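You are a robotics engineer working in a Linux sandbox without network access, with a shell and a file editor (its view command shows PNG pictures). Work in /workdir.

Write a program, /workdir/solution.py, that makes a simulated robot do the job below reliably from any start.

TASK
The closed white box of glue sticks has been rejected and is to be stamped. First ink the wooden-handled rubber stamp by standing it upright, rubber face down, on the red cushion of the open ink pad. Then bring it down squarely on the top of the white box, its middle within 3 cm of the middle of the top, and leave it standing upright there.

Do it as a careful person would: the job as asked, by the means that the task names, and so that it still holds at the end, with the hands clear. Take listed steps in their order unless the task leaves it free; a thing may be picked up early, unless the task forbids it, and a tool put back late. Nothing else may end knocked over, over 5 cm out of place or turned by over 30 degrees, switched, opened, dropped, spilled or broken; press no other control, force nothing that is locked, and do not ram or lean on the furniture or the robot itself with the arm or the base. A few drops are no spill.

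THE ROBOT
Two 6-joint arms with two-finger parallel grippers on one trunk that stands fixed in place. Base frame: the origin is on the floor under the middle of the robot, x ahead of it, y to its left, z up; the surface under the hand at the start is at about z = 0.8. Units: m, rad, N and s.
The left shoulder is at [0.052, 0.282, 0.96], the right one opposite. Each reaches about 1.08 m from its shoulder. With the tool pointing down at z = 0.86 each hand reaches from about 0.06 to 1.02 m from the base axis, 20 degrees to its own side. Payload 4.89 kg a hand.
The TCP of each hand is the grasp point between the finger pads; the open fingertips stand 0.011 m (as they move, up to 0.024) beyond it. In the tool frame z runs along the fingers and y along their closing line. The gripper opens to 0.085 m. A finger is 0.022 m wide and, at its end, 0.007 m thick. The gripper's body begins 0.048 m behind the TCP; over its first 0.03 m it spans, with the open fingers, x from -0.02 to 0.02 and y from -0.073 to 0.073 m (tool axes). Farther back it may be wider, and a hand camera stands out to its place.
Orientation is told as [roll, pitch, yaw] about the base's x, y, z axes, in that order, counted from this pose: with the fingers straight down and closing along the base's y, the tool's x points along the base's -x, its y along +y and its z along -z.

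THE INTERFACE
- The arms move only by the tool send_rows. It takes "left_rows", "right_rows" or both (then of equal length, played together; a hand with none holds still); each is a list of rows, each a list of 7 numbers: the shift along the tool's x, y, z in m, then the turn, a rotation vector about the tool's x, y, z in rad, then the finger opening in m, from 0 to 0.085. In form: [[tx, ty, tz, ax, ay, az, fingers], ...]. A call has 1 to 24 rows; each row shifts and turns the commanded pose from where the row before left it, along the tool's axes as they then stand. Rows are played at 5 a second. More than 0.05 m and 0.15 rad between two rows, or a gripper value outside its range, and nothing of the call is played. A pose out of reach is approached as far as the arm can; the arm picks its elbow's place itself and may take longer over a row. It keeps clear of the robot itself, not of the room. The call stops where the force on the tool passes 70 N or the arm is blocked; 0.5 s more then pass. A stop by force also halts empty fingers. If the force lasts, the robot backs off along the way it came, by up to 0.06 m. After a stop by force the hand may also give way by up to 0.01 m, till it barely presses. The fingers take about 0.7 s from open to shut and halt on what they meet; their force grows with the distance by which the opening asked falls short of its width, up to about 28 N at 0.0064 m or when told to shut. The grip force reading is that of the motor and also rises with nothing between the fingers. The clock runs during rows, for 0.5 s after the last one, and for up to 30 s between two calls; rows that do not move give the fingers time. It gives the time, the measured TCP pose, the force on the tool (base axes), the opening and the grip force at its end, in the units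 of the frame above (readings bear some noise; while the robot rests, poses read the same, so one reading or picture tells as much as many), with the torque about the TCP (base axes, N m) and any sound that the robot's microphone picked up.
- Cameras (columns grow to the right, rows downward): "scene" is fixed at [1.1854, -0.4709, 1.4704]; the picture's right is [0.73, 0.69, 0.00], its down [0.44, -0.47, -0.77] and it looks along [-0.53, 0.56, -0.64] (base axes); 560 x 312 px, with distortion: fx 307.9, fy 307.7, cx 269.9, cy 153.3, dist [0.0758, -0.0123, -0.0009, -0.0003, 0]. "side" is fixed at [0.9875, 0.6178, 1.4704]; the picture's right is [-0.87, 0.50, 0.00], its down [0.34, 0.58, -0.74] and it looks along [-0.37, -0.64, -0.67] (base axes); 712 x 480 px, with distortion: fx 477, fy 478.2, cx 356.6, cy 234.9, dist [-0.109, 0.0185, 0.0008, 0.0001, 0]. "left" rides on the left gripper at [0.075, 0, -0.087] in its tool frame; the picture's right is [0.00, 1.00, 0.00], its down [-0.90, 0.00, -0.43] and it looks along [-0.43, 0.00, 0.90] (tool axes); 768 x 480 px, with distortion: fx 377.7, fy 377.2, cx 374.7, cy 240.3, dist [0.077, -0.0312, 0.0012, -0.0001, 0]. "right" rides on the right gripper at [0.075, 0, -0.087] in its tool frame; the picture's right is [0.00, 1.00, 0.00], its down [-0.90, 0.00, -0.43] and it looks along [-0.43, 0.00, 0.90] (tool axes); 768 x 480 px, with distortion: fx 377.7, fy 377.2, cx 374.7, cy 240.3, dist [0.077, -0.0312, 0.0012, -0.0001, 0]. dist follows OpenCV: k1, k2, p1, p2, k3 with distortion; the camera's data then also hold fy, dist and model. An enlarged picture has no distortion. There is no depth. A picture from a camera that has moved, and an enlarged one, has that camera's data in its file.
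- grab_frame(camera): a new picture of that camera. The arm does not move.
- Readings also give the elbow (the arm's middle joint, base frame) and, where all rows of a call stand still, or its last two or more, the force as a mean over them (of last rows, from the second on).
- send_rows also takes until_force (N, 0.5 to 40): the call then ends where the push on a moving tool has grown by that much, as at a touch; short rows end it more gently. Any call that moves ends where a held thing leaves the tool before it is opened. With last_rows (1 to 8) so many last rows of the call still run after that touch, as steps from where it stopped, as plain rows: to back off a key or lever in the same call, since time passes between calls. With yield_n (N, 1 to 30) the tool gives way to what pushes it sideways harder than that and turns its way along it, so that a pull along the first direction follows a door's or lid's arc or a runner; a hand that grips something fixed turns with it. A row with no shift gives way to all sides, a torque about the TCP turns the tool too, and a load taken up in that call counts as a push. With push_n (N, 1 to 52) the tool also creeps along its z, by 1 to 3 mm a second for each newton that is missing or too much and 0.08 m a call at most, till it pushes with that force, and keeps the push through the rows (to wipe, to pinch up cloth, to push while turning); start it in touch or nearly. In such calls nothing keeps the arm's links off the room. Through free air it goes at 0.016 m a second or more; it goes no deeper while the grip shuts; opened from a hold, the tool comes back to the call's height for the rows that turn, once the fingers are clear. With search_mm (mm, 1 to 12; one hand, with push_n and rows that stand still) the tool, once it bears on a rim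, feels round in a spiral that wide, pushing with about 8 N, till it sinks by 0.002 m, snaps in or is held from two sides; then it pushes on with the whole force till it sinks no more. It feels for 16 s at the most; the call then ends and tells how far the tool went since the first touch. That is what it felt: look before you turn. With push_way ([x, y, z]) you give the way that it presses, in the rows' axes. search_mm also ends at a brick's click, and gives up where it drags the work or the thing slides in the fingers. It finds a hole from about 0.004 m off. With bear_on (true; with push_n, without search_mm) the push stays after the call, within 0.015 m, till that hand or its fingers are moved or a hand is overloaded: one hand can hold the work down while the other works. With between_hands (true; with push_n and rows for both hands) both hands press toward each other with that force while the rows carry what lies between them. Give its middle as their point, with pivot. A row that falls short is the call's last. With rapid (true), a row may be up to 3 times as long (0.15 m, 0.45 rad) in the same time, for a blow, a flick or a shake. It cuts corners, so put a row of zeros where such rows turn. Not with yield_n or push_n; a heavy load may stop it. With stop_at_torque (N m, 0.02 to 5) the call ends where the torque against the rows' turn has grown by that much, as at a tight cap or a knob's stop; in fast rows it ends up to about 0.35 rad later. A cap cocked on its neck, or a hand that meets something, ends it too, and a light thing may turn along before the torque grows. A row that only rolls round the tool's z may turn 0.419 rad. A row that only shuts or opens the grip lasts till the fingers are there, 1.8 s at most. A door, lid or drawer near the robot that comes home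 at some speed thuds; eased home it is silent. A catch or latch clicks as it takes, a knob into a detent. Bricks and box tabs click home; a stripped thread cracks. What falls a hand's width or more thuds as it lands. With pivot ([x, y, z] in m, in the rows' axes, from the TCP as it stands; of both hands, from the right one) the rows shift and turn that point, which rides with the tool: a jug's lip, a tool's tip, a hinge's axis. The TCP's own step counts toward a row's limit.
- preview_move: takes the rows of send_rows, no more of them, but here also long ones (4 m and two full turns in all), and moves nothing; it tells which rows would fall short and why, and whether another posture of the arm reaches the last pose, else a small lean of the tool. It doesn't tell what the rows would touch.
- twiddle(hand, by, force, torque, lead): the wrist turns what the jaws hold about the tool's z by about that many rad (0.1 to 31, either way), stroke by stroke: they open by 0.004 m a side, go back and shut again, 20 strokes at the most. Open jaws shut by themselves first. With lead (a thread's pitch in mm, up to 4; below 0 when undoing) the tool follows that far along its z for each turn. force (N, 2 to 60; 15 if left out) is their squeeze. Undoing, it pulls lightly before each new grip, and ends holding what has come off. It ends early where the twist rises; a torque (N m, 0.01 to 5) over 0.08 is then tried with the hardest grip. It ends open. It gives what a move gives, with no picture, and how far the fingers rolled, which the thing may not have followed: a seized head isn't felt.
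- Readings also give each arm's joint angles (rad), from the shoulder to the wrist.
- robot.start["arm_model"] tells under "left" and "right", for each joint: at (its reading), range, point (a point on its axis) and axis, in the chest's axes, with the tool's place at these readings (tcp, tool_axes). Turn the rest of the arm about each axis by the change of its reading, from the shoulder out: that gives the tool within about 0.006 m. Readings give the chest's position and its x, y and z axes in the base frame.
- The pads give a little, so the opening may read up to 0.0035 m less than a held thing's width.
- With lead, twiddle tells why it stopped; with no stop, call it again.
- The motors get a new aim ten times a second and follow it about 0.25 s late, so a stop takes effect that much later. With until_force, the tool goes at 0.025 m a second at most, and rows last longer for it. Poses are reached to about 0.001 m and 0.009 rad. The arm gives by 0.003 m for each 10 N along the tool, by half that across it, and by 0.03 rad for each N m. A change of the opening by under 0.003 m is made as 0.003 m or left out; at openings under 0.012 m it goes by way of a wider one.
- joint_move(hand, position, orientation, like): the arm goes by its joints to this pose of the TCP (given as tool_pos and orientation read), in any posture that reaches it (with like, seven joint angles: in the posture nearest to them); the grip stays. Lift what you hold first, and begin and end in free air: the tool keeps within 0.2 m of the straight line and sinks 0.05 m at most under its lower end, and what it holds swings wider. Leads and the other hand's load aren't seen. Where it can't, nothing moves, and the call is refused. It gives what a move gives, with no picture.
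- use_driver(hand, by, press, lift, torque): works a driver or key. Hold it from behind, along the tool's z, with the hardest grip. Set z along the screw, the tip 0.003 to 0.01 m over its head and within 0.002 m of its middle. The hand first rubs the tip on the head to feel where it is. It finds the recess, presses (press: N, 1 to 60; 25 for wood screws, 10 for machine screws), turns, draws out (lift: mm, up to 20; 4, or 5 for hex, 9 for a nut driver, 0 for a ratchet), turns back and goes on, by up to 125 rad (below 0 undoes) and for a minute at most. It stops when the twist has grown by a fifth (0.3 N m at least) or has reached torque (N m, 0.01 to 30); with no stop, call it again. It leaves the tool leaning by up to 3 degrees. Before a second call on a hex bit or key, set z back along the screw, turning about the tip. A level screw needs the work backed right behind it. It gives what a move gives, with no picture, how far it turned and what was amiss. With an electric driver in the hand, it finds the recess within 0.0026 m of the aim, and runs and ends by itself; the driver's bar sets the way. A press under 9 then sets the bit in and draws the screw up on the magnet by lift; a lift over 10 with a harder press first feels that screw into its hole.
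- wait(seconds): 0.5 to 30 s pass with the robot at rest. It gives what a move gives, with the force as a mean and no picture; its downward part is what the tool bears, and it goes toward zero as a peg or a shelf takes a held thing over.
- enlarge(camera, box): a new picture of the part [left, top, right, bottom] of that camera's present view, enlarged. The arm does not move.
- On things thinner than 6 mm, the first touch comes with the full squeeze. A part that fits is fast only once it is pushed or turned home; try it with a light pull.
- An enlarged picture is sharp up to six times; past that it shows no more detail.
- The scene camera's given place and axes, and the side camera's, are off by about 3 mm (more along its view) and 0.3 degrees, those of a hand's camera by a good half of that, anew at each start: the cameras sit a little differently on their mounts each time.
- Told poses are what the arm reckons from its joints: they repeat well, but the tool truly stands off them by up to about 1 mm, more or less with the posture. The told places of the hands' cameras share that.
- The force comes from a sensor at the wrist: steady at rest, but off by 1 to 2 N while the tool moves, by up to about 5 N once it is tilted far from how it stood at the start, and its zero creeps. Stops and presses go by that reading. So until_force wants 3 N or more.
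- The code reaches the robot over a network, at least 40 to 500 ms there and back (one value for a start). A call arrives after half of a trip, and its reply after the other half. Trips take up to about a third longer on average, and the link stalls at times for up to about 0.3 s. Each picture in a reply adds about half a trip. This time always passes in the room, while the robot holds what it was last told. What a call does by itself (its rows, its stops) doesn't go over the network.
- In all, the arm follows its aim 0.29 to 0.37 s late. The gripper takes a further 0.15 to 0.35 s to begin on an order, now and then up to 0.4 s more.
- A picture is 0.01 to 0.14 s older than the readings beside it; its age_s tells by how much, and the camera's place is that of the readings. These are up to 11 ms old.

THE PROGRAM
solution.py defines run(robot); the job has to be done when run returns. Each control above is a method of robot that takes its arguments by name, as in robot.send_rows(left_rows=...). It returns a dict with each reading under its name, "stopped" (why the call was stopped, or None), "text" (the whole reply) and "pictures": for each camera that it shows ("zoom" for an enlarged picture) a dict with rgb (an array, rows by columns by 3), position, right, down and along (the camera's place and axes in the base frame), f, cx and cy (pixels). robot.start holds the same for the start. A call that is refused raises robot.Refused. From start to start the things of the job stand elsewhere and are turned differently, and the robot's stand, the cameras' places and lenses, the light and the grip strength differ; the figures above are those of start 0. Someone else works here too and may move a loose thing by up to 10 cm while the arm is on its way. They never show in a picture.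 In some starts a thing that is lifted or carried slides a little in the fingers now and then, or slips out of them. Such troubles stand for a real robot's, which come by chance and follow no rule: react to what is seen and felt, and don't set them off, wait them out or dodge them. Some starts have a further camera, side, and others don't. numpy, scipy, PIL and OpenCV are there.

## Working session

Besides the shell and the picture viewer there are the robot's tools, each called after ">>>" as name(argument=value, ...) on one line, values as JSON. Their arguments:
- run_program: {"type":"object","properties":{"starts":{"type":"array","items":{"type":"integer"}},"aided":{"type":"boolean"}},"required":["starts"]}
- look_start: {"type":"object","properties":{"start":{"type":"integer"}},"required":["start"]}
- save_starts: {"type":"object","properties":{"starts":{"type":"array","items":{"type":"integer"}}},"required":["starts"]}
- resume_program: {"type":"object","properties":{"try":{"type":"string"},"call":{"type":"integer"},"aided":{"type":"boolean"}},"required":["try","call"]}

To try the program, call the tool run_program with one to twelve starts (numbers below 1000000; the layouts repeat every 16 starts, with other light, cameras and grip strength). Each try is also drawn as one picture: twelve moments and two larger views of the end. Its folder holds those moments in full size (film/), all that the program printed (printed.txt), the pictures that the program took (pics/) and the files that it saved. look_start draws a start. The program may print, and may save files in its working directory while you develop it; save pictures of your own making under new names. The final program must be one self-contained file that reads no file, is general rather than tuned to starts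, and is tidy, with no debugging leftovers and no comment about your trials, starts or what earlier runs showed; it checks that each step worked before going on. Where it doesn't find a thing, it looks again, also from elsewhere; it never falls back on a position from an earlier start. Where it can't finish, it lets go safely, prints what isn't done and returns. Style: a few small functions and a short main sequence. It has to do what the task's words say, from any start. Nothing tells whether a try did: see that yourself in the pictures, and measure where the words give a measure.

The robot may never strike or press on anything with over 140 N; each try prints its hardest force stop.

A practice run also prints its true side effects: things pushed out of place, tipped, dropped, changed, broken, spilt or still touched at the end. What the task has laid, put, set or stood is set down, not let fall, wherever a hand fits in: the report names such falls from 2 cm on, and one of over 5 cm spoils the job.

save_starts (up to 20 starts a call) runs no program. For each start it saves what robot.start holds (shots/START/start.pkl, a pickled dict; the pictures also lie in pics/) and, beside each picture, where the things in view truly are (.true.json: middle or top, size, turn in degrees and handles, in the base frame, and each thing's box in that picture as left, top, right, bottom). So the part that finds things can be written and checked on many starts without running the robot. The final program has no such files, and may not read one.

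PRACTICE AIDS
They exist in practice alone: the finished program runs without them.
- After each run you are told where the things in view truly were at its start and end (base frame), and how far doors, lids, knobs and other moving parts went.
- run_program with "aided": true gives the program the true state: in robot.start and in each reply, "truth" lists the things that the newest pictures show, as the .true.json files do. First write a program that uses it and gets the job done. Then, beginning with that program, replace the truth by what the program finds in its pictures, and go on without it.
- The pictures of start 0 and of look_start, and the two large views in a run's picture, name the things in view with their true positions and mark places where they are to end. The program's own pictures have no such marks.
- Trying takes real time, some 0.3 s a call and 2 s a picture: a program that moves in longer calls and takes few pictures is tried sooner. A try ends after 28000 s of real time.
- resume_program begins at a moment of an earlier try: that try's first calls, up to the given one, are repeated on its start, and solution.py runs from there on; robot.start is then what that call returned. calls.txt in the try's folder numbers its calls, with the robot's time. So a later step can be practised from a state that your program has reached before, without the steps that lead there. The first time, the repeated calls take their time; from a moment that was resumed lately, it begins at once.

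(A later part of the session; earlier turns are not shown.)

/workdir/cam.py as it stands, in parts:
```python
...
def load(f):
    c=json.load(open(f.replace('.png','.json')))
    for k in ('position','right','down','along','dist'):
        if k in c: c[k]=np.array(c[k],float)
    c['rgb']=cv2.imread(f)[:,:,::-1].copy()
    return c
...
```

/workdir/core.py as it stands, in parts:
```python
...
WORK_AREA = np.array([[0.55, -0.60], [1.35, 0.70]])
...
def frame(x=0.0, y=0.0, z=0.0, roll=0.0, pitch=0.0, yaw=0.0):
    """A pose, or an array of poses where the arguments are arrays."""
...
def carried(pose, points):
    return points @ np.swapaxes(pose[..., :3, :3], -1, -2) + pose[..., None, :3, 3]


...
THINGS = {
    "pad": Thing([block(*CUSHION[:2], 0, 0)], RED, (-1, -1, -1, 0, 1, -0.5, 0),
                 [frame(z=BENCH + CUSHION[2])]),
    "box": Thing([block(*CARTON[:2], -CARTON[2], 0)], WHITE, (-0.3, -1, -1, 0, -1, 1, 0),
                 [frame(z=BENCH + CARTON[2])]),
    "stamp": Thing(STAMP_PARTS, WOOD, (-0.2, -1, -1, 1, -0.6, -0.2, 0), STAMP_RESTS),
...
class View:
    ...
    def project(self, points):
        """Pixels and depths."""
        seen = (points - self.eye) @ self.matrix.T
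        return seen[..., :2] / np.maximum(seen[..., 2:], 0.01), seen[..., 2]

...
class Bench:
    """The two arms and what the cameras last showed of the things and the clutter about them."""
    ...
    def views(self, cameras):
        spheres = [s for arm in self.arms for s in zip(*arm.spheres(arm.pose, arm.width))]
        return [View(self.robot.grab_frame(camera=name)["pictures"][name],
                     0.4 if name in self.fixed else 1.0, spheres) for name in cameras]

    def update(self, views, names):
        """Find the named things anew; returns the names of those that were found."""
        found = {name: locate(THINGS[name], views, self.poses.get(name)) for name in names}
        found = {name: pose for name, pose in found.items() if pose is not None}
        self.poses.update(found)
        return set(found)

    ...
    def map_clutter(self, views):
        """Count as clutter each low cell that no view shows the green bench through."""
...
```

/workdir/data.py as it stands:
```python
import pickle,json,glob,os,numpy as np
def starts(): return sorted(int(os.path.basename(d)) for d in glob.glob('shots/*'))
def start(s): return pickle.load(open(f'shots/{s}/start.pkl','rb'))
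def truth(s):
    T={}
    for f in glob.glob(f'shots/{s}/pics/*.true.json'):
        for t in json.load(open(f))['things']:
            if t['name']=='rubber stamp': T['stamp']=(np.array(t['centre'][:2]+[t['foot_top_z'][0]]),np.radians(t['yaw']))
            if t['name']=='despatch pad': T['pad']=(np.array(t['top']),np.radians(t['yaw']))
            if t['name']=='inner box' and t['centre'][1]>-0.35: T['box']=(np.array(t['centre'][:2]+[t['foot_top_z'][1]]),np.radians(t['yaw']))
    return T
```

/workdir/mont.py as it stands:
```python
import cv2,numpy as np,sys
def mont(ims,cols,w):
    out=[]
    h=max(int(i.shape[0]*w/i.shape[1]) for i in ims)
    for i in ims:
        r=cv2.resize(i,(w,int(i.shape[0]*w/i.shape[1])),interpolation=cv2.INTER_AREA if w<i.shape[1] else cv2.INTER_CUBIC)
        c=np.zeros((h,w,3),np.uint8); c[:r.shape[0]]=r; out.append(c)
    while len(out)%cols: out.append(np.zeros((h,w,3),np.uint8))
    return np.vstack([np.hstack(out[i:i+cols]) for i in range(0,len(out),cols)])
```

```bash
cd /workdir; grep -v "el 0.0[0-9]" runs/005_start0/printed.txt | cut -c1-230 | head -110
```

```text
  #1 t=4.0 r n=15  pos [0.6198, -0.3795, 1.1797] ori [-0.002, -0.447, 0.698] F [1.4, -0.4, -1.8] w 0.0853 el 1.66 j6 -0.99 
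  #2 t=8.0 l n=15  pos [0.6199, 0.3801, 1.18] ori [-0.003, -0.449, -0.694] F [-0.3, -0.9, -0.1] w 0.0853 el 1.66 j6 -0.99 
   g1 box   (0.8434 -0.1633 0.8600 yaw 138.1 tilt 0.0) m=0.92 0.3s ERR [-1.6 -2.3  0. ] mm yaw 1.1 truetilt 0
   g1 stamp (0.9306 0.2721 0.8000 yaw 89.5 tilt 0.0) m=0.85 0.6s ERR [-3.4  0.1  0. ] mm yaw -0.5 truetilt 0
   g1 pad   (0.8778 0.0630 0.8140 yaw 88.3 tilt 0.0) m=0.90 0.2s ERR [-3.2  0.   0. ] mm yaw 0.3 truetilt None
PLAN pad -> pad left cost 0.12 pick [ 0.931  0.272  0.858 -0.    -0.087  0.   ] put [ 0.878  0.063  0.872  0.    -0.087 -0.021] slack [0.054 0.041] room [0.042 0.023] 0.1s
  #7 t=15.2 l n=17  pos [0.924, 0.2716, 0.9378] ori [0.003, -0.089, -0.009] F [-0.3, 0.1, 0.2] w 0.0853 el 0.65 j6 0.01 
   g2 pad   (0.8800 0.0651 0.8140 yaw 87.4 tilt 0.0) m=0.94 0.2s ERR [-1.   2.1  0. ] mm yaw -0.6 truetilt None
   g2 box   (0.8491 -0.1591 0.8600 yaw 137.3 tilt 0.0) m=0.94 0.1s ERR [4.1 1.9 0. ] mm yaw 0.3 truetilt 0
   g2 stamp (0.9323 0.2719 0.8000 yaw 89.4 tilt 0.0) m=0.94 0.3s ERR [-1.7 -0.1  0. ] mm yaw -0.6 truetilt 0
  #10 t=19.8 l n=8 {'until_force': 10} pos [0.9297, 0.2714, 0.8878] ori [0.003, -0.091, 0.0] F [0.3, 0.3, 0.8] w 0.0853 el 0.70 j6 0.02 
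   g3 pad   (0.8796 0.0582 0.8140 yaw -93.9 tilt 0.0) m=0.98 0.1s ERR [-1.4 -4.8  0. ] mm yaw -1.9 truetilt None
   g3 box   (0.8488 -0.1591 0.8600 yaw 137.4 tilt 0.0) m=0.95 0.2s ERR [3.8 1.9 0. ] mm yaw 0.4 truetilt 0
   g3 stamp (0.9332 0.2719 0.8000 yaw 89.8 tilt 0.0) m=0.93 0.3s ERR [-0.8 -0.1  0. ] mm yaw -0.2 truetilt 0
  #13 t=23.5 l n=6 {'until_force': 10} pos [0.9331, 0.2714, 0.858] ori [-0.002, -0.084, 0.002] F [0.2, 0.4, 0.6] w 0.0853 el 0.71 j6 0.02 
   g4 pad   (0.8795 0.0584 0.8140 yaw -94.3 tilt 0.0) m=0.97 0.1s ERR [-1.5 -4.6  0. ] mm yaw -2.3 truetilt None
   g4 box   (0.8491 -0.1588 0.8600 yaw 137.3 tilt 0.0) m=0.94 0.1s ERR [4.1 2.2 0. ] mm yaw 0.3 truetilt 0
   g4 stamp (0.9331 0.2719 0.8000 yaw 90.1 tilt 0.0) m=0.93 0.3s ERR [-0.9 -0.1  0. ] mm yaw 0.1 truetilt 0
  #16 t=26.9 l n=2  pos [0.9331, 0.2714, 0.8582] ori [-0.003, -0.084, 0.002] F [0.2, 0.2, 0.5] w 0.0313 el 0.71 j6 0.02 
STEP take True
  #17 t=31.1 l n=16  pos [0.878, 0.0629, 0.9016] ori [-0.005, -0.081, -0.024] F [-0.2, 1.2, -0.4] w 0.0313 el 0.57 j6 0.24 
   g5 HELD (0.8784 0.0624 0.8447 yaw 88.9 tilt 1.4) m=0.95 was (0.8779 0.0633 0.8434 yaw 88.6 tilt 0.2) ERR [-1.5  0.5  0.7] mm yaw -0.1 truetilt 0 | prior ERR [-1.   1.4 -0.6] mm yaw -0.4 truetilt 0
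   g5 pad   (0.8770 0.0624 0.8140 yaw -91.8 tilt 0.0) m=0.88 0.2s ERR [-4.  -0.6  0. ] mm yaw 0.2 truetilt None
   g5 box   (0.8433 -0.1637 0.8600 yaw 138.3 tilt 0.0) m=0.92 0.2s ERR [-1.7 -2.7  0. ] mm yaw 1.3 truetilt 0
  #20 t=33.9 l n=4  pos [0.8768, 0.0672, 0.883] ori [-0.002, -0.061, 0.002] F [0.0, 0.2, -0.2] w 0.0313 el 0.59 j6 0.26 
   g6 HELD (0.8767 0.0665 0.8262 yaw 89.7 tilt 2.3) m=0.96 was (0.8761 0.0669 0.8261 yaw 90.4 tilt 0.2) ERR [-1.8  0.7  1.1] mm yaw -0.3 truetilt 1 | prior ERR [-1.1  0.8  1.1] mm yaw 0.4 truetilt 1
   g6 pad   (0.8770 0.0625 0.8140 yaw 88.0 tilt 0.0) m=0.85 0.2s ERR [-4.  -0.5  0. ] mm yaw 0.0 truetilt None
   g6 box   (0.8442 -0.1631 0.8600 yaw 139.3 tilt 0.0) m=0.92 0.2s ERR [-0.8 -2.1  0. ] mm yaw 2.3 truetilt 0
  #23 t=40.4 l n=23 {'until_force': 4} pos [0.8766, 0.0671, 0.8836] ori [-0.002, -0.061, -0.077] F [-0.1, 0.5, -0.4] w 0.0313 el 0.59 j6 0.18 
  #24 t=45.9 l n=23 {'until_force': 4} pos [0.8761, 0.0676, 0.8833] ori [-0.002, -0.061, -0.154] F [-0.1, 0.4, -0.3] w 0.0313 el 0.60 j6 0.10 
  #25 t=51.4 l n=23 {'until_force': 4} pos [0.8763, 0.0674, 0.8828] ori [-0.004, -0.061, -0.23] F [-0.4, 0.1, -0.2] w 0.0313 el 0.60 j6 0.03 
  #26 t=56.8 l n=23 {'until_force': 4} pos [0.8764, 0.0673, 0.8832] ori [-0.003, -0.061, -0.311] F [-0.1, 0.7, 0.0] w 0.0313 el 0.60 j6 -0.06 
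  #27 t=62.3 l n=23 {'until_force': 4} pos [0.8766, 0.0674, 0.8826] ori [-0.004, -0.061, -0.389] F [-0.1, 0.3, -0.2] w 0.0313 el 0.60 j6 -0.14 
  #28 t=67.8 l n=23 {'until_force': 4} pos [0.8767, 0.0675, 0.883] ori [-0.004, -0.061, -0.468] F [-0.6, 0.9, -0.5] w 0.0313 el 0.60 j6 -0.22 
  #29 t=73.3 l n=23 {'until_force': 4} pos [0.8768, 0.0676, 0.883] ori [-0.004, -0.061, -0.545] F [-0.4, 0.8, -0.5] w 0.0313 el 0.59 j6 -0.29 
  #30 t=78.7 l n=23 {'until_force': 4} pos [0.8767, 0.0674, 0.8828] ori [-0.004, -0.061, -0.618] F [-0.6, 0.1, -0.4] w 0.0313 el 0.59 j6 -0.37 
  #31 t=84.2 l n=23 {'until_force': 4} pos [0.8767, 0.0675, 0.8831] ori [0.002, -0.061, -0.704] F [-0.2, 0.5, -0.3] w 0.0313 el 0.59 j6 -0.45 
  #32 t=89.7 l n=23 {'until_force': 4} pos [0.8768, 0.0675, 0.8827] ori [0.002, -0.061, -0.774] F [-0.3, 0.4, -0.3] w 0.0313 el 0.59 j6 -0.53 
  #33 t=95.1 l n=23 {'until_force': 4} pos [0.8763, 0.067, 0.8826] ori [0.0, -0.061, -0.853] F [0.0, 0.4, -0.2] w 0.0313 el 0.59 j6 -0.60 
  #34 t=100.6 l n=23 {'until_force': 4} pos [0.8764, 0.0674, 0.8832] ori [0.0, -0.063, -0.935] F [0.1, 0.4, -0.3] w 0.0313 el 0.58 j6 -0.69 
  #35 t=106.1 l n=23 {'until_force': 4} pos [0.8766, 0.0675, 0.8828] ori [0.005, -0.061, -1.017] F [-0.3, 0.3, 0.0] w 0.0313 el 0.58 j6 -0.77 
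  #36 t=111.5 l n=23 {'until_force': 4} pos [0.8765, 0.0669, 0.8836] ori [0.005, -0.063, -1.093] F [-0.6, 0.3, 0.1] w 0.0313 el 0.58 j6 -0.85 
  #37 t=117.0 l n=23 {'until_force': 4} pos [0.8767, 0.0671, 0.8834] ori [0.005, -0.063, -1.171] F [-0.4, 0.7, 0.3] w 0.0313 el 0.57 j6 -0.93 
  #38 t=122.5 l n=23 {'until_force': 4} pos [0.8763, 0.0674, 0.8831] ori [0.012, -0.061, -1.25] F [0.2, 0.3, -0.5] w 0.0313 el 0.57 j6 -1.00 
  #39 t=128.0 l n=23 {'until_force': 4} pos [0.8764, 0.0678, 0.8826] ori [0.012, -0.061, -1.323] F [0.4, 0.4, -0.7] w 0.0313 el 0.57 j6 -1.08 
  #40 t=133.5 l n=23 {'until_force': 4} pos [0.876, 0.0675, 0.8829] ori [0.011, -0.061, -1.405] F [0.3, 0.5, -0.3] w 0.0313 el 0.56 j6 -1.16 
  #41 t=138.9 l n=23 {'until_force': 4} pos [0.8762, 0.0674, 0.8836] ori [0.017, -0.056, -1.485] F [-0.2, 1.0, -0.9] w 0.0313 el 0.56 j6 -1.24 
  #42 t=144.4 l n=23 {'until_force': 4} pos [0.8763, 0.0677, 0.8829] ori [0.018, -0.056, -1.562] F [0.2, 0.8, 0.0] w 0.0313 el 0.55 j6 -1.32 
  #43 t=149.9 l n=23 {'until_force': 4} pos [0.8759, 0.0672, 0.8832] ori [0.018, -0.056, -1.644] F [0.3, 0.4, -0.6] w 0.0313 el 0.54 j6 -1.40 
  #44 t=155.4 l n=23 {'until_force': 4} pos [0.8761, 0.0675, 0.8828] ori [0.021, -0.052, -1.719] F [0.5, 0.0, -0.3] w 0.0313 el 0.54 j6 -1.48 
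  #45 t=160.8 l n=23 {'until_force': 4} pos [0.8762, 0.0677, 0.8833] ori [0.021, -0.052, -1.798] F [0.2, 0.3, -0.3] w 0.0313 el 0.53 j6 -1.55 
  #46 t=166.3 l n=23 {'until_force': 4} pos [0.8761, 0.0673, 0.8834] ori [0.021, -0.052, -1.871] F [0.2, 0.1, 0.0] w 0.0313 el 0.52 j6 -1.63 
  #47 t=171.8 l n=23 {'until_force': 4} pos [0.8763, 0.0674, 0.883] ori [0.024, -0.047, -1.955] F [0.0, 0.4, -0.5] w 0.0313 el 0.52 j6 -1.71 
  #48 t=177.3 l n=23 {'until_force': 4} pos [0.8765, 0.0676, 0.8827] ori [0.025, -0.047, -2.032] F [0.3, 0.9, 0.8] w 0.0313 el 0.51 j6 -1.79 
  #49 t=182.7 l n=23 {'until_force': 4} pos [0.8761, 0.0671, 0.8829] ori [0.022, -0.047, -2.114] F [-0.2, 0.7, -0.3] w 0.0313 el 0.50 j6 -1.87 
  #50 t=188.2 l n=23 {'until_force': 4} pos [0.8762, 0.0672, 0.8831] ori [0.024, -0.04, -2.19] F [0.3, 0.5, 0.2] w 0.0313 el 0.49 j6 -1.95 
  #51 t=193.7 l n=23 {'until_force': 4} pos [0.8766, 0.0673, 0.883] ori [0.026, -0.04, -2.265] F [0.1, 0.2, -0.1] w 0.0313 el 0.48 j6 -2.02 
  #52 t=199.1 l n=23 {'until_force': 4} pos [0.8763, 0.0668, 0.8831] ori [0.026, -0.035, -2.346] F [-0.1, -0.1, -0.4] w 0.0313 el 0.48 j6 -2.10 
  #53 t=204.6 l n=23 {'until_force': 4} pos [0.8763, 0.0671, 0.8829] ori [0.025, -0.037, -2.426] F [-0.2, -0.2, 0.2] w 0.0313 el 0.47 j6 -2.18 
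  #54 t=210.1 l n=23 {'until_force': 4} pos [0.8766, 0.0672, 0.8827] ori [0.025, -0.037, -2.498] F [-0.1, 0.2, 0.3] w 0.0313 el 0.46 j6 -2.25 
  #55 t=215.5 l n=23 {'until_force': 4} pos [0.8767, 0.0672, 0.8835] ori [0.024, -0.029, -2.583] F [0.3, 0.3, 0.2] w 0.0313 el 0.45 j6 -2.34 
  #56 t=221.0 l n=23 {'until_force': 4} pos [0.8766, 0.0675, 0.8826] ori [0.024, -0.03, -2.658] F [0.1, 0.3, 0.1] w 0.0313 el 0.45 j6 -2.41 
  #57 t=226.5 l n=23 {'until_force': 4} pos [0.8764, 0.0672, 0.8837] ori [0.025, -0.03, -2.733] F [0.7, 0.2, -0.3] w 0.0313 el 0.44 j6 -2.49 
  #58 t=232.0 l n=23 {'until_force': 4} pos [0.8765, 0.0671, 0.8826] ori [0.023, -0.026, -2.815] F [-0.4, -0.2, 0.3] w 0.0313 el 0.44 j6 -2.57 
  #59 t=237.5 l n=23 {'until_force': 4} pos [0.8767, 0.0675, 0.8829] ori [0.03, -0.023, -2.892] F [-0.4, 0.6, -0.2] w 0.0313 el 0.45 j6 -2.65 
  #60 t=242.9 l n=23 {'until_force': 4} pos [0.8767, 0.0673, 0.8838] ori [0.024, -0.016, -2.971] F [-0.4, 0.2, 0.1] w 0.0313 el 0.45 j6 -2.72 
  #61 t=248.4 l n=23 {'until_force': 4} pos [0.8768, 0.0673, 0.8837] ori [0.024, -0.017, -3.051] F [0.0, 0.5, 0.2] w 0.0313 el 0.44 j6 -2.80 
  #62 t=253.9 l n=23 {'until_force': 4} pos [0.8768, 0.0673, 0.8837] ori [0.024, -0.017, -3.126] F [-0.1, 0.3, 0.5] w 0.0313 el 0.43 j6 -2.88 
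STEP press False
STEP put False
  #63 t=256.0 l n=2  pos [0.8769, 0.0673, 0.8838] ori [0.024, -0.017, -3.126] F [0.2, 0.4, 0.8] w 0.0847 el 0.43 j6 -2.88 
  #65 t=263.3 l n=19  pos [0.749, 0.2242, 1.0719] ori [0.007, -0.236, -1.909] F [0.5, -0.3, 0.6] w 0.0847 el 1.07 j6 -1.91 
  #66 t=268.0 l n=19  pos [0.6215, 0.38, 1.1805] ori [-0.002, -0.447, -0.703] F [0.2, -0.6, -0.4] w 0.0847 el 1.65 j6 -1.00 
   g7 box   (0.8436 -0.1640 0.8600 yaw 137.9 tilt 0.0) m=0.92 0.3s ERR [-1.4 -3.   0. ] mm yaw 0.9 truetilt 0
   g7 stamp (0.8783 0.0623 0.8140 yaw 86.9 tilt 0.0) m=0.86 0.7s ERR [-0.7 -1.7  0. ] mm yaw -2.1 truetilt 0
   g7 pad   (0.8764 0.0619 0.8140 yaw 88.3 tilt 0.0) m=0.85 0.2s ERR [-4.6 -1.1  0. ] mm yaw 0.3 truetilt None
PLAN pad -> pad left cost 0.23 pick [ 0.878  0.062  0.872  0.    -0.175  0.262] put [ 0.876  0.062  0.872 -0.    -0.175  0.286] slack [0.054 0.055] room [0.03 0.03] 0.1s
  #71 t=275.7 l n=19  pos [0.8655, 0.0591, 0.9516] ori [-0.002, -0.176, 0.26] F [-0.6, 0.5, 1.2] w 0.0847 el 0.68 j6 0.55 
   g8 pad   (0.8774 0.0623 0.8140 yaw 87.5 tilt 0.0) m=0.89 0.2s ERR [-3.6 -0.7  0. ] mm yaw -0.5 truetilt None
   g8 box   (0.8445 -0.1634 0.8600 yaw 137.5 tilt 0.0) m=0.95 0.2s ERR [-0.5 -2.4  0. ] mm yaw 0.5 truetilt 0
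   g8 stamp (0.8779 0.0639 0.8140 yaw 89.3 tilt 0.0) m=0.93 0.3s ERR [-1.1 -0.1  0. ] mm yaw 0.3 truetilt 0
  #74 t=280.4 l n=8 {'until_force': 10} pos [0.8725, 0.062, 0.9014] ori [-0.002, -0.176, 0.269] F [-0.4, -0.3, 1.2] w 0.0847 el 0.73 j6 0.55 
   g9 pad   (0.8773 0.0622 0.8140 yaw 88.1 tilt 0.0) m=0.91 0.2s ERR [-3.7 -0.8  0. ] mm yaw 0.1 truetilt None
   g9 box   (0.8449 -0.1634 0.8600 yaw 138.5 tilt 0.0) m=0.94 0.2s ERR [-0.1 -2.4  0. ] mm yaw 1.5 truetilt 0
   g9 stamp (0.8783 0.0641 0.8140 yaw 89.5 tilt 0.0) m=0.94 0.3s ERR [-0.7  0.1  0. ] mm yaw 0.5 truetilt 0
  #77 t=284.2 l n=6 {'until_force': 10} pos [0.8786, 0.0648, 0.872] ori [0.007, -0.173, 0.259] F [-0.3, 0.4, 1.1] w 0.0847 el 0.73 j6 0.54 
   g10 pad   (0.8769 0.0621 0.8140 yaw 87.7 tilt 0.0) m=0.91 0.2s ERR [-4.1 -0.9  0. ] mm yaw -0.3 truetilt None
   g10 box   (0.8490 -0.1588 0.8600 yaw 137.4 tilt 0.0) m=0.95 0.2s ERR [4.  2.2 0. ] mm yaw 0.4 truetilt 0
   g10 stamp (0.8782 0.0640 0.8140 yaw 89.5 tilt 0.0) m=0.94 0.3s ERR [-0.8  0.   0. ] mm yaw 0.5 truetilt 0
  #80 t=287.9 l n=2  pos [0.8786, 0.0647, 0.8722] ori [0.007, -0.173, 0.259] F [-0.6, 0.4, 1.2] w 0.0313 el 0.73 j6 0.54 
STEP take True
  #81 t=289.9 l n=5  pos [0.8764, 0.0624, 0.902] ori [0.005, -0.174, 0.241] F [-0.2, 0.1, -0.3] w 0.0313 el 0.70 j6 0.52 
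   g11 HELD (0.8765 0.0616 0.8439 yaw 88.3 tilt 0.7) m=0.95 was (0.8761 0.0616 0.8438 yaw 88.5 tilt 0.1) ERR [-1.   0.6 -0.1] mm yaw 0.3 truetilt 0 | prior ERR [-1.   0.7 -0.2] mm yaw 0.5 truetilt 0
   g11 pad   (0.8766 0.0619 0.8140 yaw 87.9 tilt 0.0) m=0.95 0.2s ERR [-4.4 -1.1  0. ] mm yaw -0.1 truetilt None
   g11 box   (0.8446 -0.1631 0.8600 yaw 138.6 tilt 0.0) m=0.93 0.2s ERR [-0.4 -2.1  0. ] mm yaw 1.6 truetilt 0
  #84 t=292.8 l n=4  pos [0.8767, 0.0624, 0.8842] ori [0.007, -0.162, 0.241] F [0.0, -0.1, 0.3] w 0.0313 el 0.70 j6 0.52 
   g12 HELD (0.8760 0.0606 0.8267 yaw 87.9 tilt 1.0) m=0.97 was (0.8760 0.0616 0.8261 yaw 88.4 tilt 0.0) ERR [-1.4  0.1  0.7] mm yaw -0.1 truetilt 1 | prior ERR [-0.9  0.6  0.1] mm yaw 0.4 truetilt 1
   g12 pad   (0.8770 0.0623 0.8140 yaw 88.1 tilt 0.0) m=0.93 0.2s ERR [-4.  -0.7  0. ] mm yaw 0.1 truetilt None
   g12 box   (0.8458 -0.1622 0.8600 yaw 139.1 tilt 0.0) m=0.93 0.2s ERR [ 0.8 -1.2  0. ] mm yaw 2.1 truetilt 0
  #87 t=297.3 l n=20 {'until_force': 4} pos [0.8779, 0.0625, 0.8726] ori [0.016, -0.159, 0.248] F [-0.2, -0.4, 1.6] w 0.0313 el 0.69 j6 0.53 stopped in row 14 (left hand): the force on the tool changed by as much as was asked; the
  #88 t=299.4 l n=6 {'push_n': 8.0} pos [0.878, 0.0626, 0.8725] ori [0.011, -0.16, 0.248] F [-1.1, 0.5, 7.1] w 0.0313 el 0.70 j6 0.53 
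STEP press True
STEP put True
  #89 t=301.9 l n=2  pos [0.8779, 0.0626, 0.8724] ori [0.01, -0.161, 0.249] F [0.0, -0.5, 0.8] w 0.0853 el 0.70 j6 0.53 
  #90 t=304.4 l n=8  pos [0.8659, 0.0579, 0.9478] ori [0.019, -0.157, 0.248] F [-0.2, 0.0, 0.4] w 0.0853 el 0.62 j6 0.54 
  #91 t=309.2 l n=19  pos [0.6205, 0.3807, 1.1788] ori [-0.005, -0.45, -0.697] F [-0.6, -0.7, 0.3] w 0.0853 el 1.66 j6 -0.99 
   g13 box   (0.8429 -0.1644 0.8600 yaw 137.8 tilt 0.0) m=0.92 0.2s ERR [-2.1 -3.4  0. ] mm yaw 0.8 truetilt 0
   g13 stamp (0.8770 0.0597 0.8140 yaw 89.2 tilt 0.0) m=0.84 0.7s ERR [-1.  -2.3  0. ] mm yaw 0.2 truetilt 0
   g13 pad   (0.8769 0.0613 0.8140 yaw 87.5 tilt 0.0) m=0.85 0.2s ERR [-4.1 -1.7  0. ] mm yaw -0.5 truetilt None
STEP stands_on True
```

```bash
cd /workdir; cut -c1-230 runs/005_start12/printed.txt | head -48
```

```text
  #1 t=4.0 r n=15  pos [0.6202, -0.3799, 1.1801] ori [-0.002, -0.45, 0.697] F [0.2, 0.1, -0.8] w 0.0853 el 1.66 j6 -0.99 
  #2 t=8.0 l n=15  pos [0.6197, 0.38, 1.1795] ori [0.0, -0.452, -0.696] F [0.7, -0.6, -0.7] w 0.0853 el 1.67 j6 -0.99 
   g1 box   (0.9590 -0.1454 0.8600 yaw 93.7 tilt 0.0) m=0.91 0.3s ERR [1.  1.6 0. ] mm yaw -0.3 truetilt 0
   g1 stamp (0.8967 0.2131 0.8000 yaw -94.4 tilt 0.0) m=0.80 0.6s ERR [-0.3  0.1  0. ] mm yaw -4.4 truetilt 0
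   g1 pad   (1.0893 0.1805 0.8140 yaw 106.7 tilt 0.0) m=0.93 0.2s ERR [-1.7 -0.5  0. ] mm yaw -0.3 truetilt None
PLAN pad -> pad left cost 5.64 pick [ 0.897  0.213  0.858  0.    -0.785 -0.524] put [ 1.082  0.185  0.872  0.    -0.785 -0.156] slack [0.207 0.02 ] room [0.01  0.021] 0.0s
  #7 t=14.2 l n=16  pos [0.8473, 0.2408, 0.9143] ori [-0.002, -0.785, -0.527] F [0.1, 0.1, 0.2] w 0.0853 el 1.64 j6 -0.45 
   g2 pad   (1.0910 0.1807 0.8140 yaw 105.9 tilt 0.0) m=0.63 0.1s ERR [ 0.  -0.3  0. ] mm yaw -1.1 truetilt None
   g2 box   (0.9597 -0.1462 0.8600 yaw 95.1 tilt 0.0) m=0.92 0.2s ERR [1.7 0.8 0. ] mm yaw 1.1 truetilt 0
   g2 stamp (0.9004 0.2113 0.8000 yaw 90.9 tilt 0.0) m=0.79 0.3s ERR [ 3.4 -1.7  0. ] mm yaw 0.9 truetilt 0
  #10 t=18.7 l n=8 {'until_force': 10} pos [0.8819, 0.2225, 0.8796] ori [-0.002, -0.783, -0.518] F [-0.1, 0.1, 1.4] w 0.0853 el 1.51 j6 -0.41 
   g3 pad   (1.0882 0.1772 0.8140 yaw 107.6 tilt 0.0) m=0.69 0.1s ERR [-2.8 -3.8  0. ] mm yaw 0.6 truetilt None
   g3 box   (0.9599 -0.1462 0.8600 yaw -84.9 tilt 0.0) m=0.95 0.2s ERR [1.9 0.8 0. ] mm yaw 1.1 truetilt 0
   g3 stamp (0.9006 0.2110 0.8000 yaw 92.0 tilt 0.0) m=0.81 0.4s ERR [ 3.6 -2.   0. ] mm yaw 2.0 truetilt 0
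  #13 t=22.2 l n=6 {'until_force': 10} pos [0.9008, 0.2113, 0.858] ori [0.004, -0.785, -0.529] F [-0.2, 0.0, 1.6] w 0.0853 el 1.44 j6 -0.40 
   g4 pad   (1.0906 0.1817 0.8140 yaw 104.5 tilt 0.0) m=0.54 0.1s ERR [-0.4  0.7  0. ] mm yaw -2.5 truetilt None
   g4 box   (0.9603 -0.1465 0.8600 yaw 95.8 tilt 0.0) m=0.95 0.2s ERR [2.3 0.5 0. ] mm yaw 1.8 truetilt 0
   g4 stamp (0.9011 0.2104 0.8000 yaw 93.2 tilt 0.0) m=0.87 0.4s ERR [ 4.1 -2.6  0. ] mm yaw 3.2 truetilt 0
  #16 t=25.7 l n=2  pos [0.9008, 0.2114, 0.8582] ori [0.004, -0.787, -0.529] F [-0.4, 0.2, 1.7] w 0.0307 el 1.44 j6 -0.40 
STEP take True
  #17 t=30.8 l n=20  pos [0.9314, 0.2058, 0.9873] ori [0.002, -0.786, 0.046] F [0.7, -0.3, 0.8] w 0.0307 el 1.25 j6 0.12 
  #18 t=35.8 l n=20  pos [0.9808, 0.2001, 0.9773] ori [-0.004, -0.792, 1.018] F [0.6, -0.3, 0.0] w 0.0307 el 0.06 j6 1.17 
  #19 t=37.4 l n=20  pos [0.9792, 0.2008, 0.9772] ori [-0.009, -0.793, 1.042] F [1.6, -0.4, -0.1] w 0.0307 el 0.02 j6 1.20 
  #20 t=39.2 l n=20  pos [0.9754, 0.201, 0.9756] ori [-0.023, -0.792, 1.08] F [1.5, -0.7, -0.6] w 0.0307 el 0.05 j6 1.24 
   g5 HELD (0.9801 0.2017 0.9158 yaw -179.5 tilt 3.3) m=0.88 was (0.9775 0.2011 0.9174 yaw -175.7 tilt 1.1) ERR [ 3.9  4.9 -1.3] mm yaw 0.5 truetilt 3 | prior ERR [2.8 4.3 0.4] mm yaw 4.3 truetilt 3
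   g5 pad   (1.0917 0.1835 0.8140 yaw 109.2 tilt 0.0) m=0.95 0.1s ERR [0.7 2.5 0. ] mm yaw 2.2 truetilt None
   g5 box   (0.5520 -0.1623 0.8600 yaw 82.7 tilt 0.0) m=0.75 0.2s ERR [-406.   -15.3    0. ] mm yaw -11.3 truetilt 0
  #23 t=42.5 l n=23  pos [0.9713, 0.2036, 0.9716] ori [-0.045, -0.792, 1.143] F [0.7, -0.1, -0.4] w 0.0307 el 0.07 j6 1.31 
  #24 t=44.9 l n=23  pos [0.9667, 0.2043, 0.9663] ori [-0.063, -0.792, 1.204] F [0.7, 0.3, -0.5] w 0.0307 el 0.03 j6 1.37 
  #25 t=47.5 l n=23  pos [0.9593, 0.2031, 0.9619] ori [-0.091, -0.785, 1.285] F [1.0, 0.3, 0.2] w 0.0307 el 0.03 j6 1.46 
   g6 HELD (0.9672 0.2051 0.9009 yaw -170.6 tilt 6.0) m=0.79 was (0.9664 0.2033 0.9023 yaw -170.4 tilt 5.8) ERR [ 3.4  7.4 -3.3] mm yaw 0.4 truetilt 6 | prior ERR [ 2.5  5.  -1.9] mm yaw 0.6 truetilt 6
   g6 pad   (1.0914 0.1838 0.8140 yaw 109.4 tilt 0.0) m=0.96 0.2s ERR [0.4 2.8 0. ] mm yaw 2.4 truetilt None
   g6 box   (0.5521 -0.1621 0.8600 yaw -96.5 tilt 0.0) m=0.75 0.2s ERR [-405.9  -15.1    0. ] mm yaw -10.5 truetilt 0
  #28 t=53.9 l n=23 {'until_force': 4} pos [0.9558, 0.2068, 0.9568] ori [-0.101, -0.789, 1.332] F [0.3, 0.0, -0.1] w 0.0307 el 0.03 j6 1.52 
  #29 t=59.3 l n=23 {'until_force': 4} pos [0.9521, 0.2095, 0.9519] ori [-0.124, -0.791, 1.393] F [0.6, -0.5, -0.6] w 0.0307 el 0.03 j6 1.58 
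  #30 t=64.7 l n=23 {'until_force': 4} pos [0.9486, 0.2127, 0.9472] ori [-0.147, -0.782, 1.454] F [0.7, 0.0, -0.3] w 0.0307 el 0.03 j6 1.64 
  #31 t=70.1 l n=23 {'until_force': 4} pos [0.9452, 0.215, 0.943] ori [-0.164, -0.777, 1.506] F [0.9, -0.4, -0.7] w 0.0307 el 0.02 j6 1.70 
  #32 t=75.6 l n=23 {'until_force': 4} pos [0.9415, 0.2175, 0.9379] ori [-0.183, -0.772, 1.56] F [0.8, -0.7, -0.8] w 0.0307 el 0.02 j6 1.75 
  #33 t=81.0 l n=23 {'until_force': 4} pos [0.9382, 0.2193, 0.9336] ori [-0.21, -0.758, 1.625] F [0.9, -0.6, -0.5] w 0.0307 el 0.03 j6 1.81 
  #34 t=86.4 l n=23 {'until_force': 4} pos [0.9343, 0.2217, 0.9291] ori [-0.222, -0.742, 1.676] F [0.3, -0.4, -0.5] w 0.0307 el 0.02 j6 1.87 
  #35 t=91.8 l n=23 {'until_force': 4} pos [0.9305, 0.2234, 0.9252] ori [-0.234, -0.731, 1.724] F [1.5, -0.1, -0.1] w 0.0307 el 0.02 j6 1.92 
  #36 t=97.2 l n=23 {'until_force': 4} pos [0.9267, 0.2247, 0.921] ori [-0.25, -0.714, 1.78] F [1.3, 0.2, -0.3] w 0.0307 el 0.03 j6 1.98 
  #37 t=102.7 l n=23 {'until_force': 4} pos [0.9237, 0.2267, 0.9168] ori [-0.26, -0.693, 1.829] F [1.6, -0.3, -0.4] w 0.0307 el 0.02 j6 2.02 
  #38 t=108.1 l n=23 {'until_force': 4} pos [0.9202, 0.2276, 0.9135] ori [-0.272, -0.674, 1.881] F [1.0, -0.4, -0.8] w 0.0307 el 0.03 j6 2.08 
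  #39 t=113.7 l n=23 {'until_force': 4} pos [0.9165, 0.2285, 0.9098] ori [-0.274, -0.653, 1.923] F [1.1, -0.5, -0.9] w 0.0307 el 0.02 j6 2.12 
  #40 t=119.2 l n=23 {'until_force': 4} pos [0.9134, 0.229, 0.9068] ori [-0.277, -0.625, 1.972] F [0.9, 0.4, -1.0] w 0.0307 el 0.02 j6 2.17 
  #41 t=125.6 l n=23 {'until_force': 4} pos [0.9103, 0.23, 0.9032] ori [-0.279, -0.606, 2.013] F [0.4, 0.5, -0.7] w 0.0307 el 0.02 j6 2.21 
  #42 t=131.0 l n=23 {'until_force': 4} pos [0.9071, 0.2307, 0.8996] ori [-0.277, -0.578, 2.059] F [1.2, -0.5, -1.0] w 0.0307 el 0.02 j6 2.26 
```

```bash
cd /workdir; cat > off.py <<'E'
import pickle, importlib, sys, numpy as np, cv2, glob
import core as S
from mont import mont
PAL=np.array([(40,40,40),(60,140,60),(0,220,220),(40,110,220),(0,0,255),(255,255,255),(160,60,160)],np.uint8)
class R: pass
def groups(run):
    L=pickle.load(open(run+'/log.pkl','rb')); G={}
    for e in L: G.setdefault(e['group'],[]).append(e)
    return G
import data
_st=data.start(0)
def bench_for(es):
    r=R(); r.start=_st; b=S.Bench(r)
    for a in b.arms: a.reading=es[0]['read'][a.name]; a.opening=es[0]['opening'][a.name]
    pics={e['cam']:e['pic'] for e in es}
    r.grab_frame=lambda camera:{'pictures':pics}
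    b.poses=dict(es[0]['poses'])
    return b,b.views([e['cam'] for e in es])
def und(pic):
    K=np.array([[pic['f'],0,pic['cx']],[0,pic.get('fy',pic['f']),pic['cy']],[0,0,1]])
    return cv2.undistort(np.ascontiguousarray(pic['rgb'][:,:,::-1]),K,np.array(pic.get('dist',np.zeros(5))))
def draw(im,v,name,pose,col=(255,255,0)):
    if pose is None: return
    for p in S.THINGS[name].parts:
        px,d=v.project(S.carried(pose,p))
        if d.min()>0.01: cv2.polylines(im,[cv2.convexHull(np.int32(px*16))],True,col,1,cv2.LINE_AA,4)
def truepose(t,name):
    if name=='pad': return S.frame(*t['top'],yaw=np.radians(t['yaw']))
    if name=='box': return S.frame(*t['centre'][:2],t['foot_top_z'][1],yaw=np.radians(t['yaw']))
    return S.frame(*t['centre'],yaw=np.radians(t['yaw']))@S.frame(z=-0.039)
def hmap(b):
    solid=b.distances<0
    h=(solid*np.arange(solid.shape[2])).max(2)
    im=cv2.applyColorMap(np.uint8(h*24),cv2.COLORMAP_JET); im[h==0]=0
    im=cv2.resize(im,None,fx=5,fy=5,interpolation=cv2.INTER_NEAREST)
    for n,p in b.poses.items():
        for part in S.THINGS[n].parts:
            q=(S.carried(p,part)[:,:2]-S.WORK_AREA[0])/0.01*5+2
            cv2.polylines(im,[cv2.convexHull(np.int32(q[:,::-1]))],True,(255,255,255),1)
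    return im
E
python3 -c "
from off import *
ims=[]
for run in ('runs/005_start0','runs/005_start12'):
    G=groups(run); b,vs=bench_for(G[1]); b.update(vs,S.THINGS); b.map_clutter(vs)
    for e,v in zip(G[1][:2],vs):
        im=und(e['pic'])
        for n,p in b.poses.items(): draw(im,v,n,p)
        ims+= [im,PAL[v.colours]]
    ims+=[PAL[vs[2].colours],hmap(b)]
cv2.imwrite('v/a.png',mont(ims,3,600))
"
```

```text
(no output)
```

View /workdir/v/a.png

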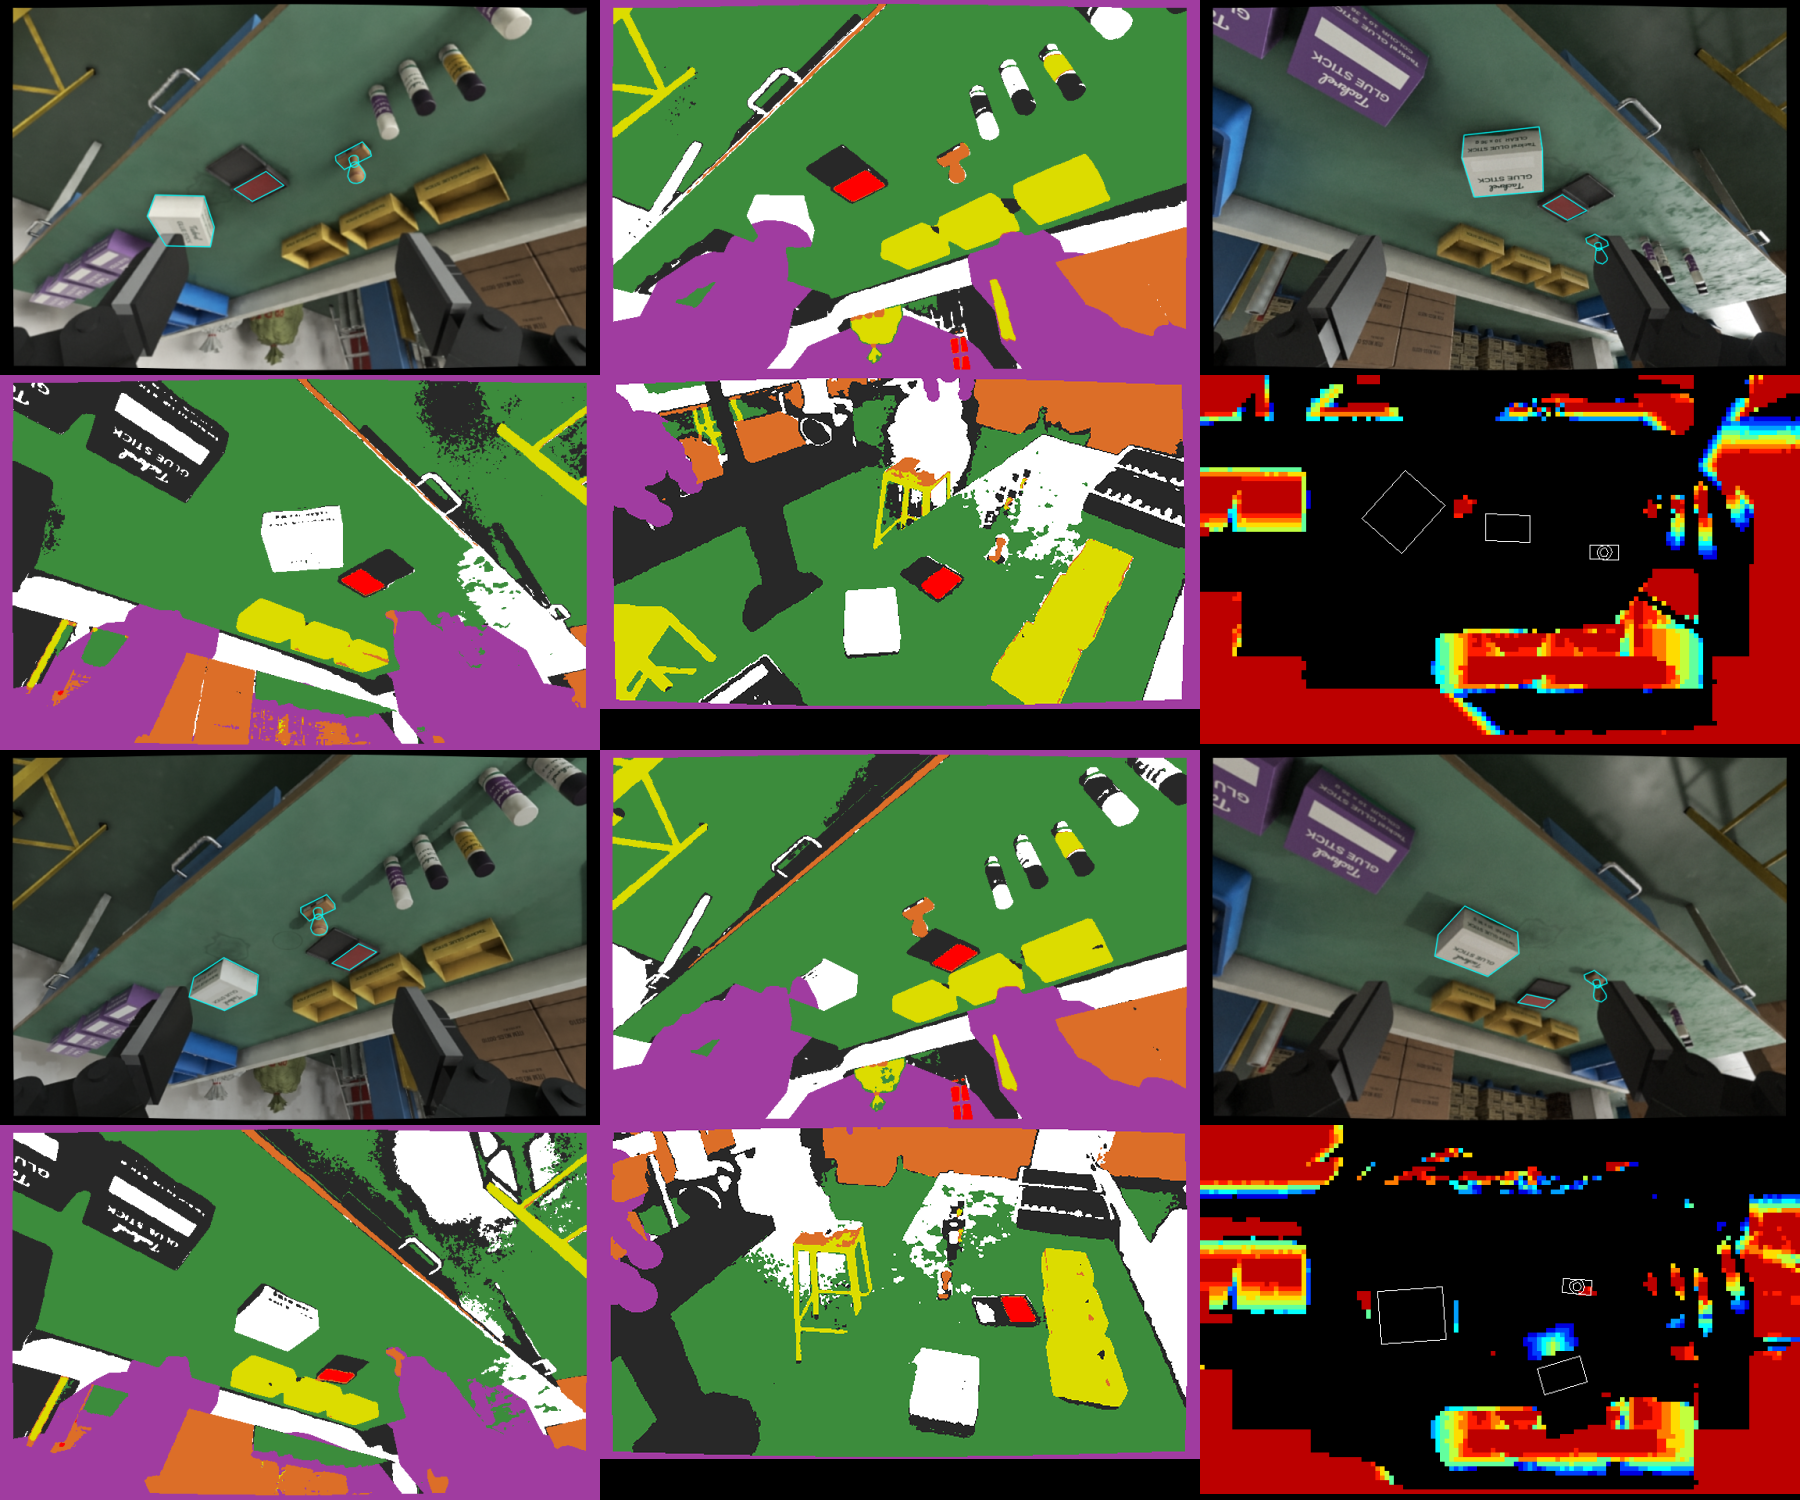

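```bash
cd /workdir; python3 -c "
from off import *
ims=[]
for run,gs in (('runs/005_start0',(4,6,10)),('runs/005_start12',(2,4,5))):
    G=groups(run)
    for g in gs:
        b,vs=bench_for(G[g]); e=G[g][0]; v=vs[0]
        im=und(e['pic']); p=truepose(e['truth']['stamp'],'stamp')
        c=v.project(S.carried(p,np.array([0,0,0.035])))[0][0].astype(int)
        pal=PAL[v.colours]; draw(pal,v,'stamp',p)
        sl=np.s_[max(c[1]-150,0):max(c[1]-150,0)+300,c[0]-150:c[0]+150]
        ims+=[im[sl],pal[sl]]
cv2.imwrite('v/a.png',mont(ims,4,450))
"
```

```text
(no output)
```

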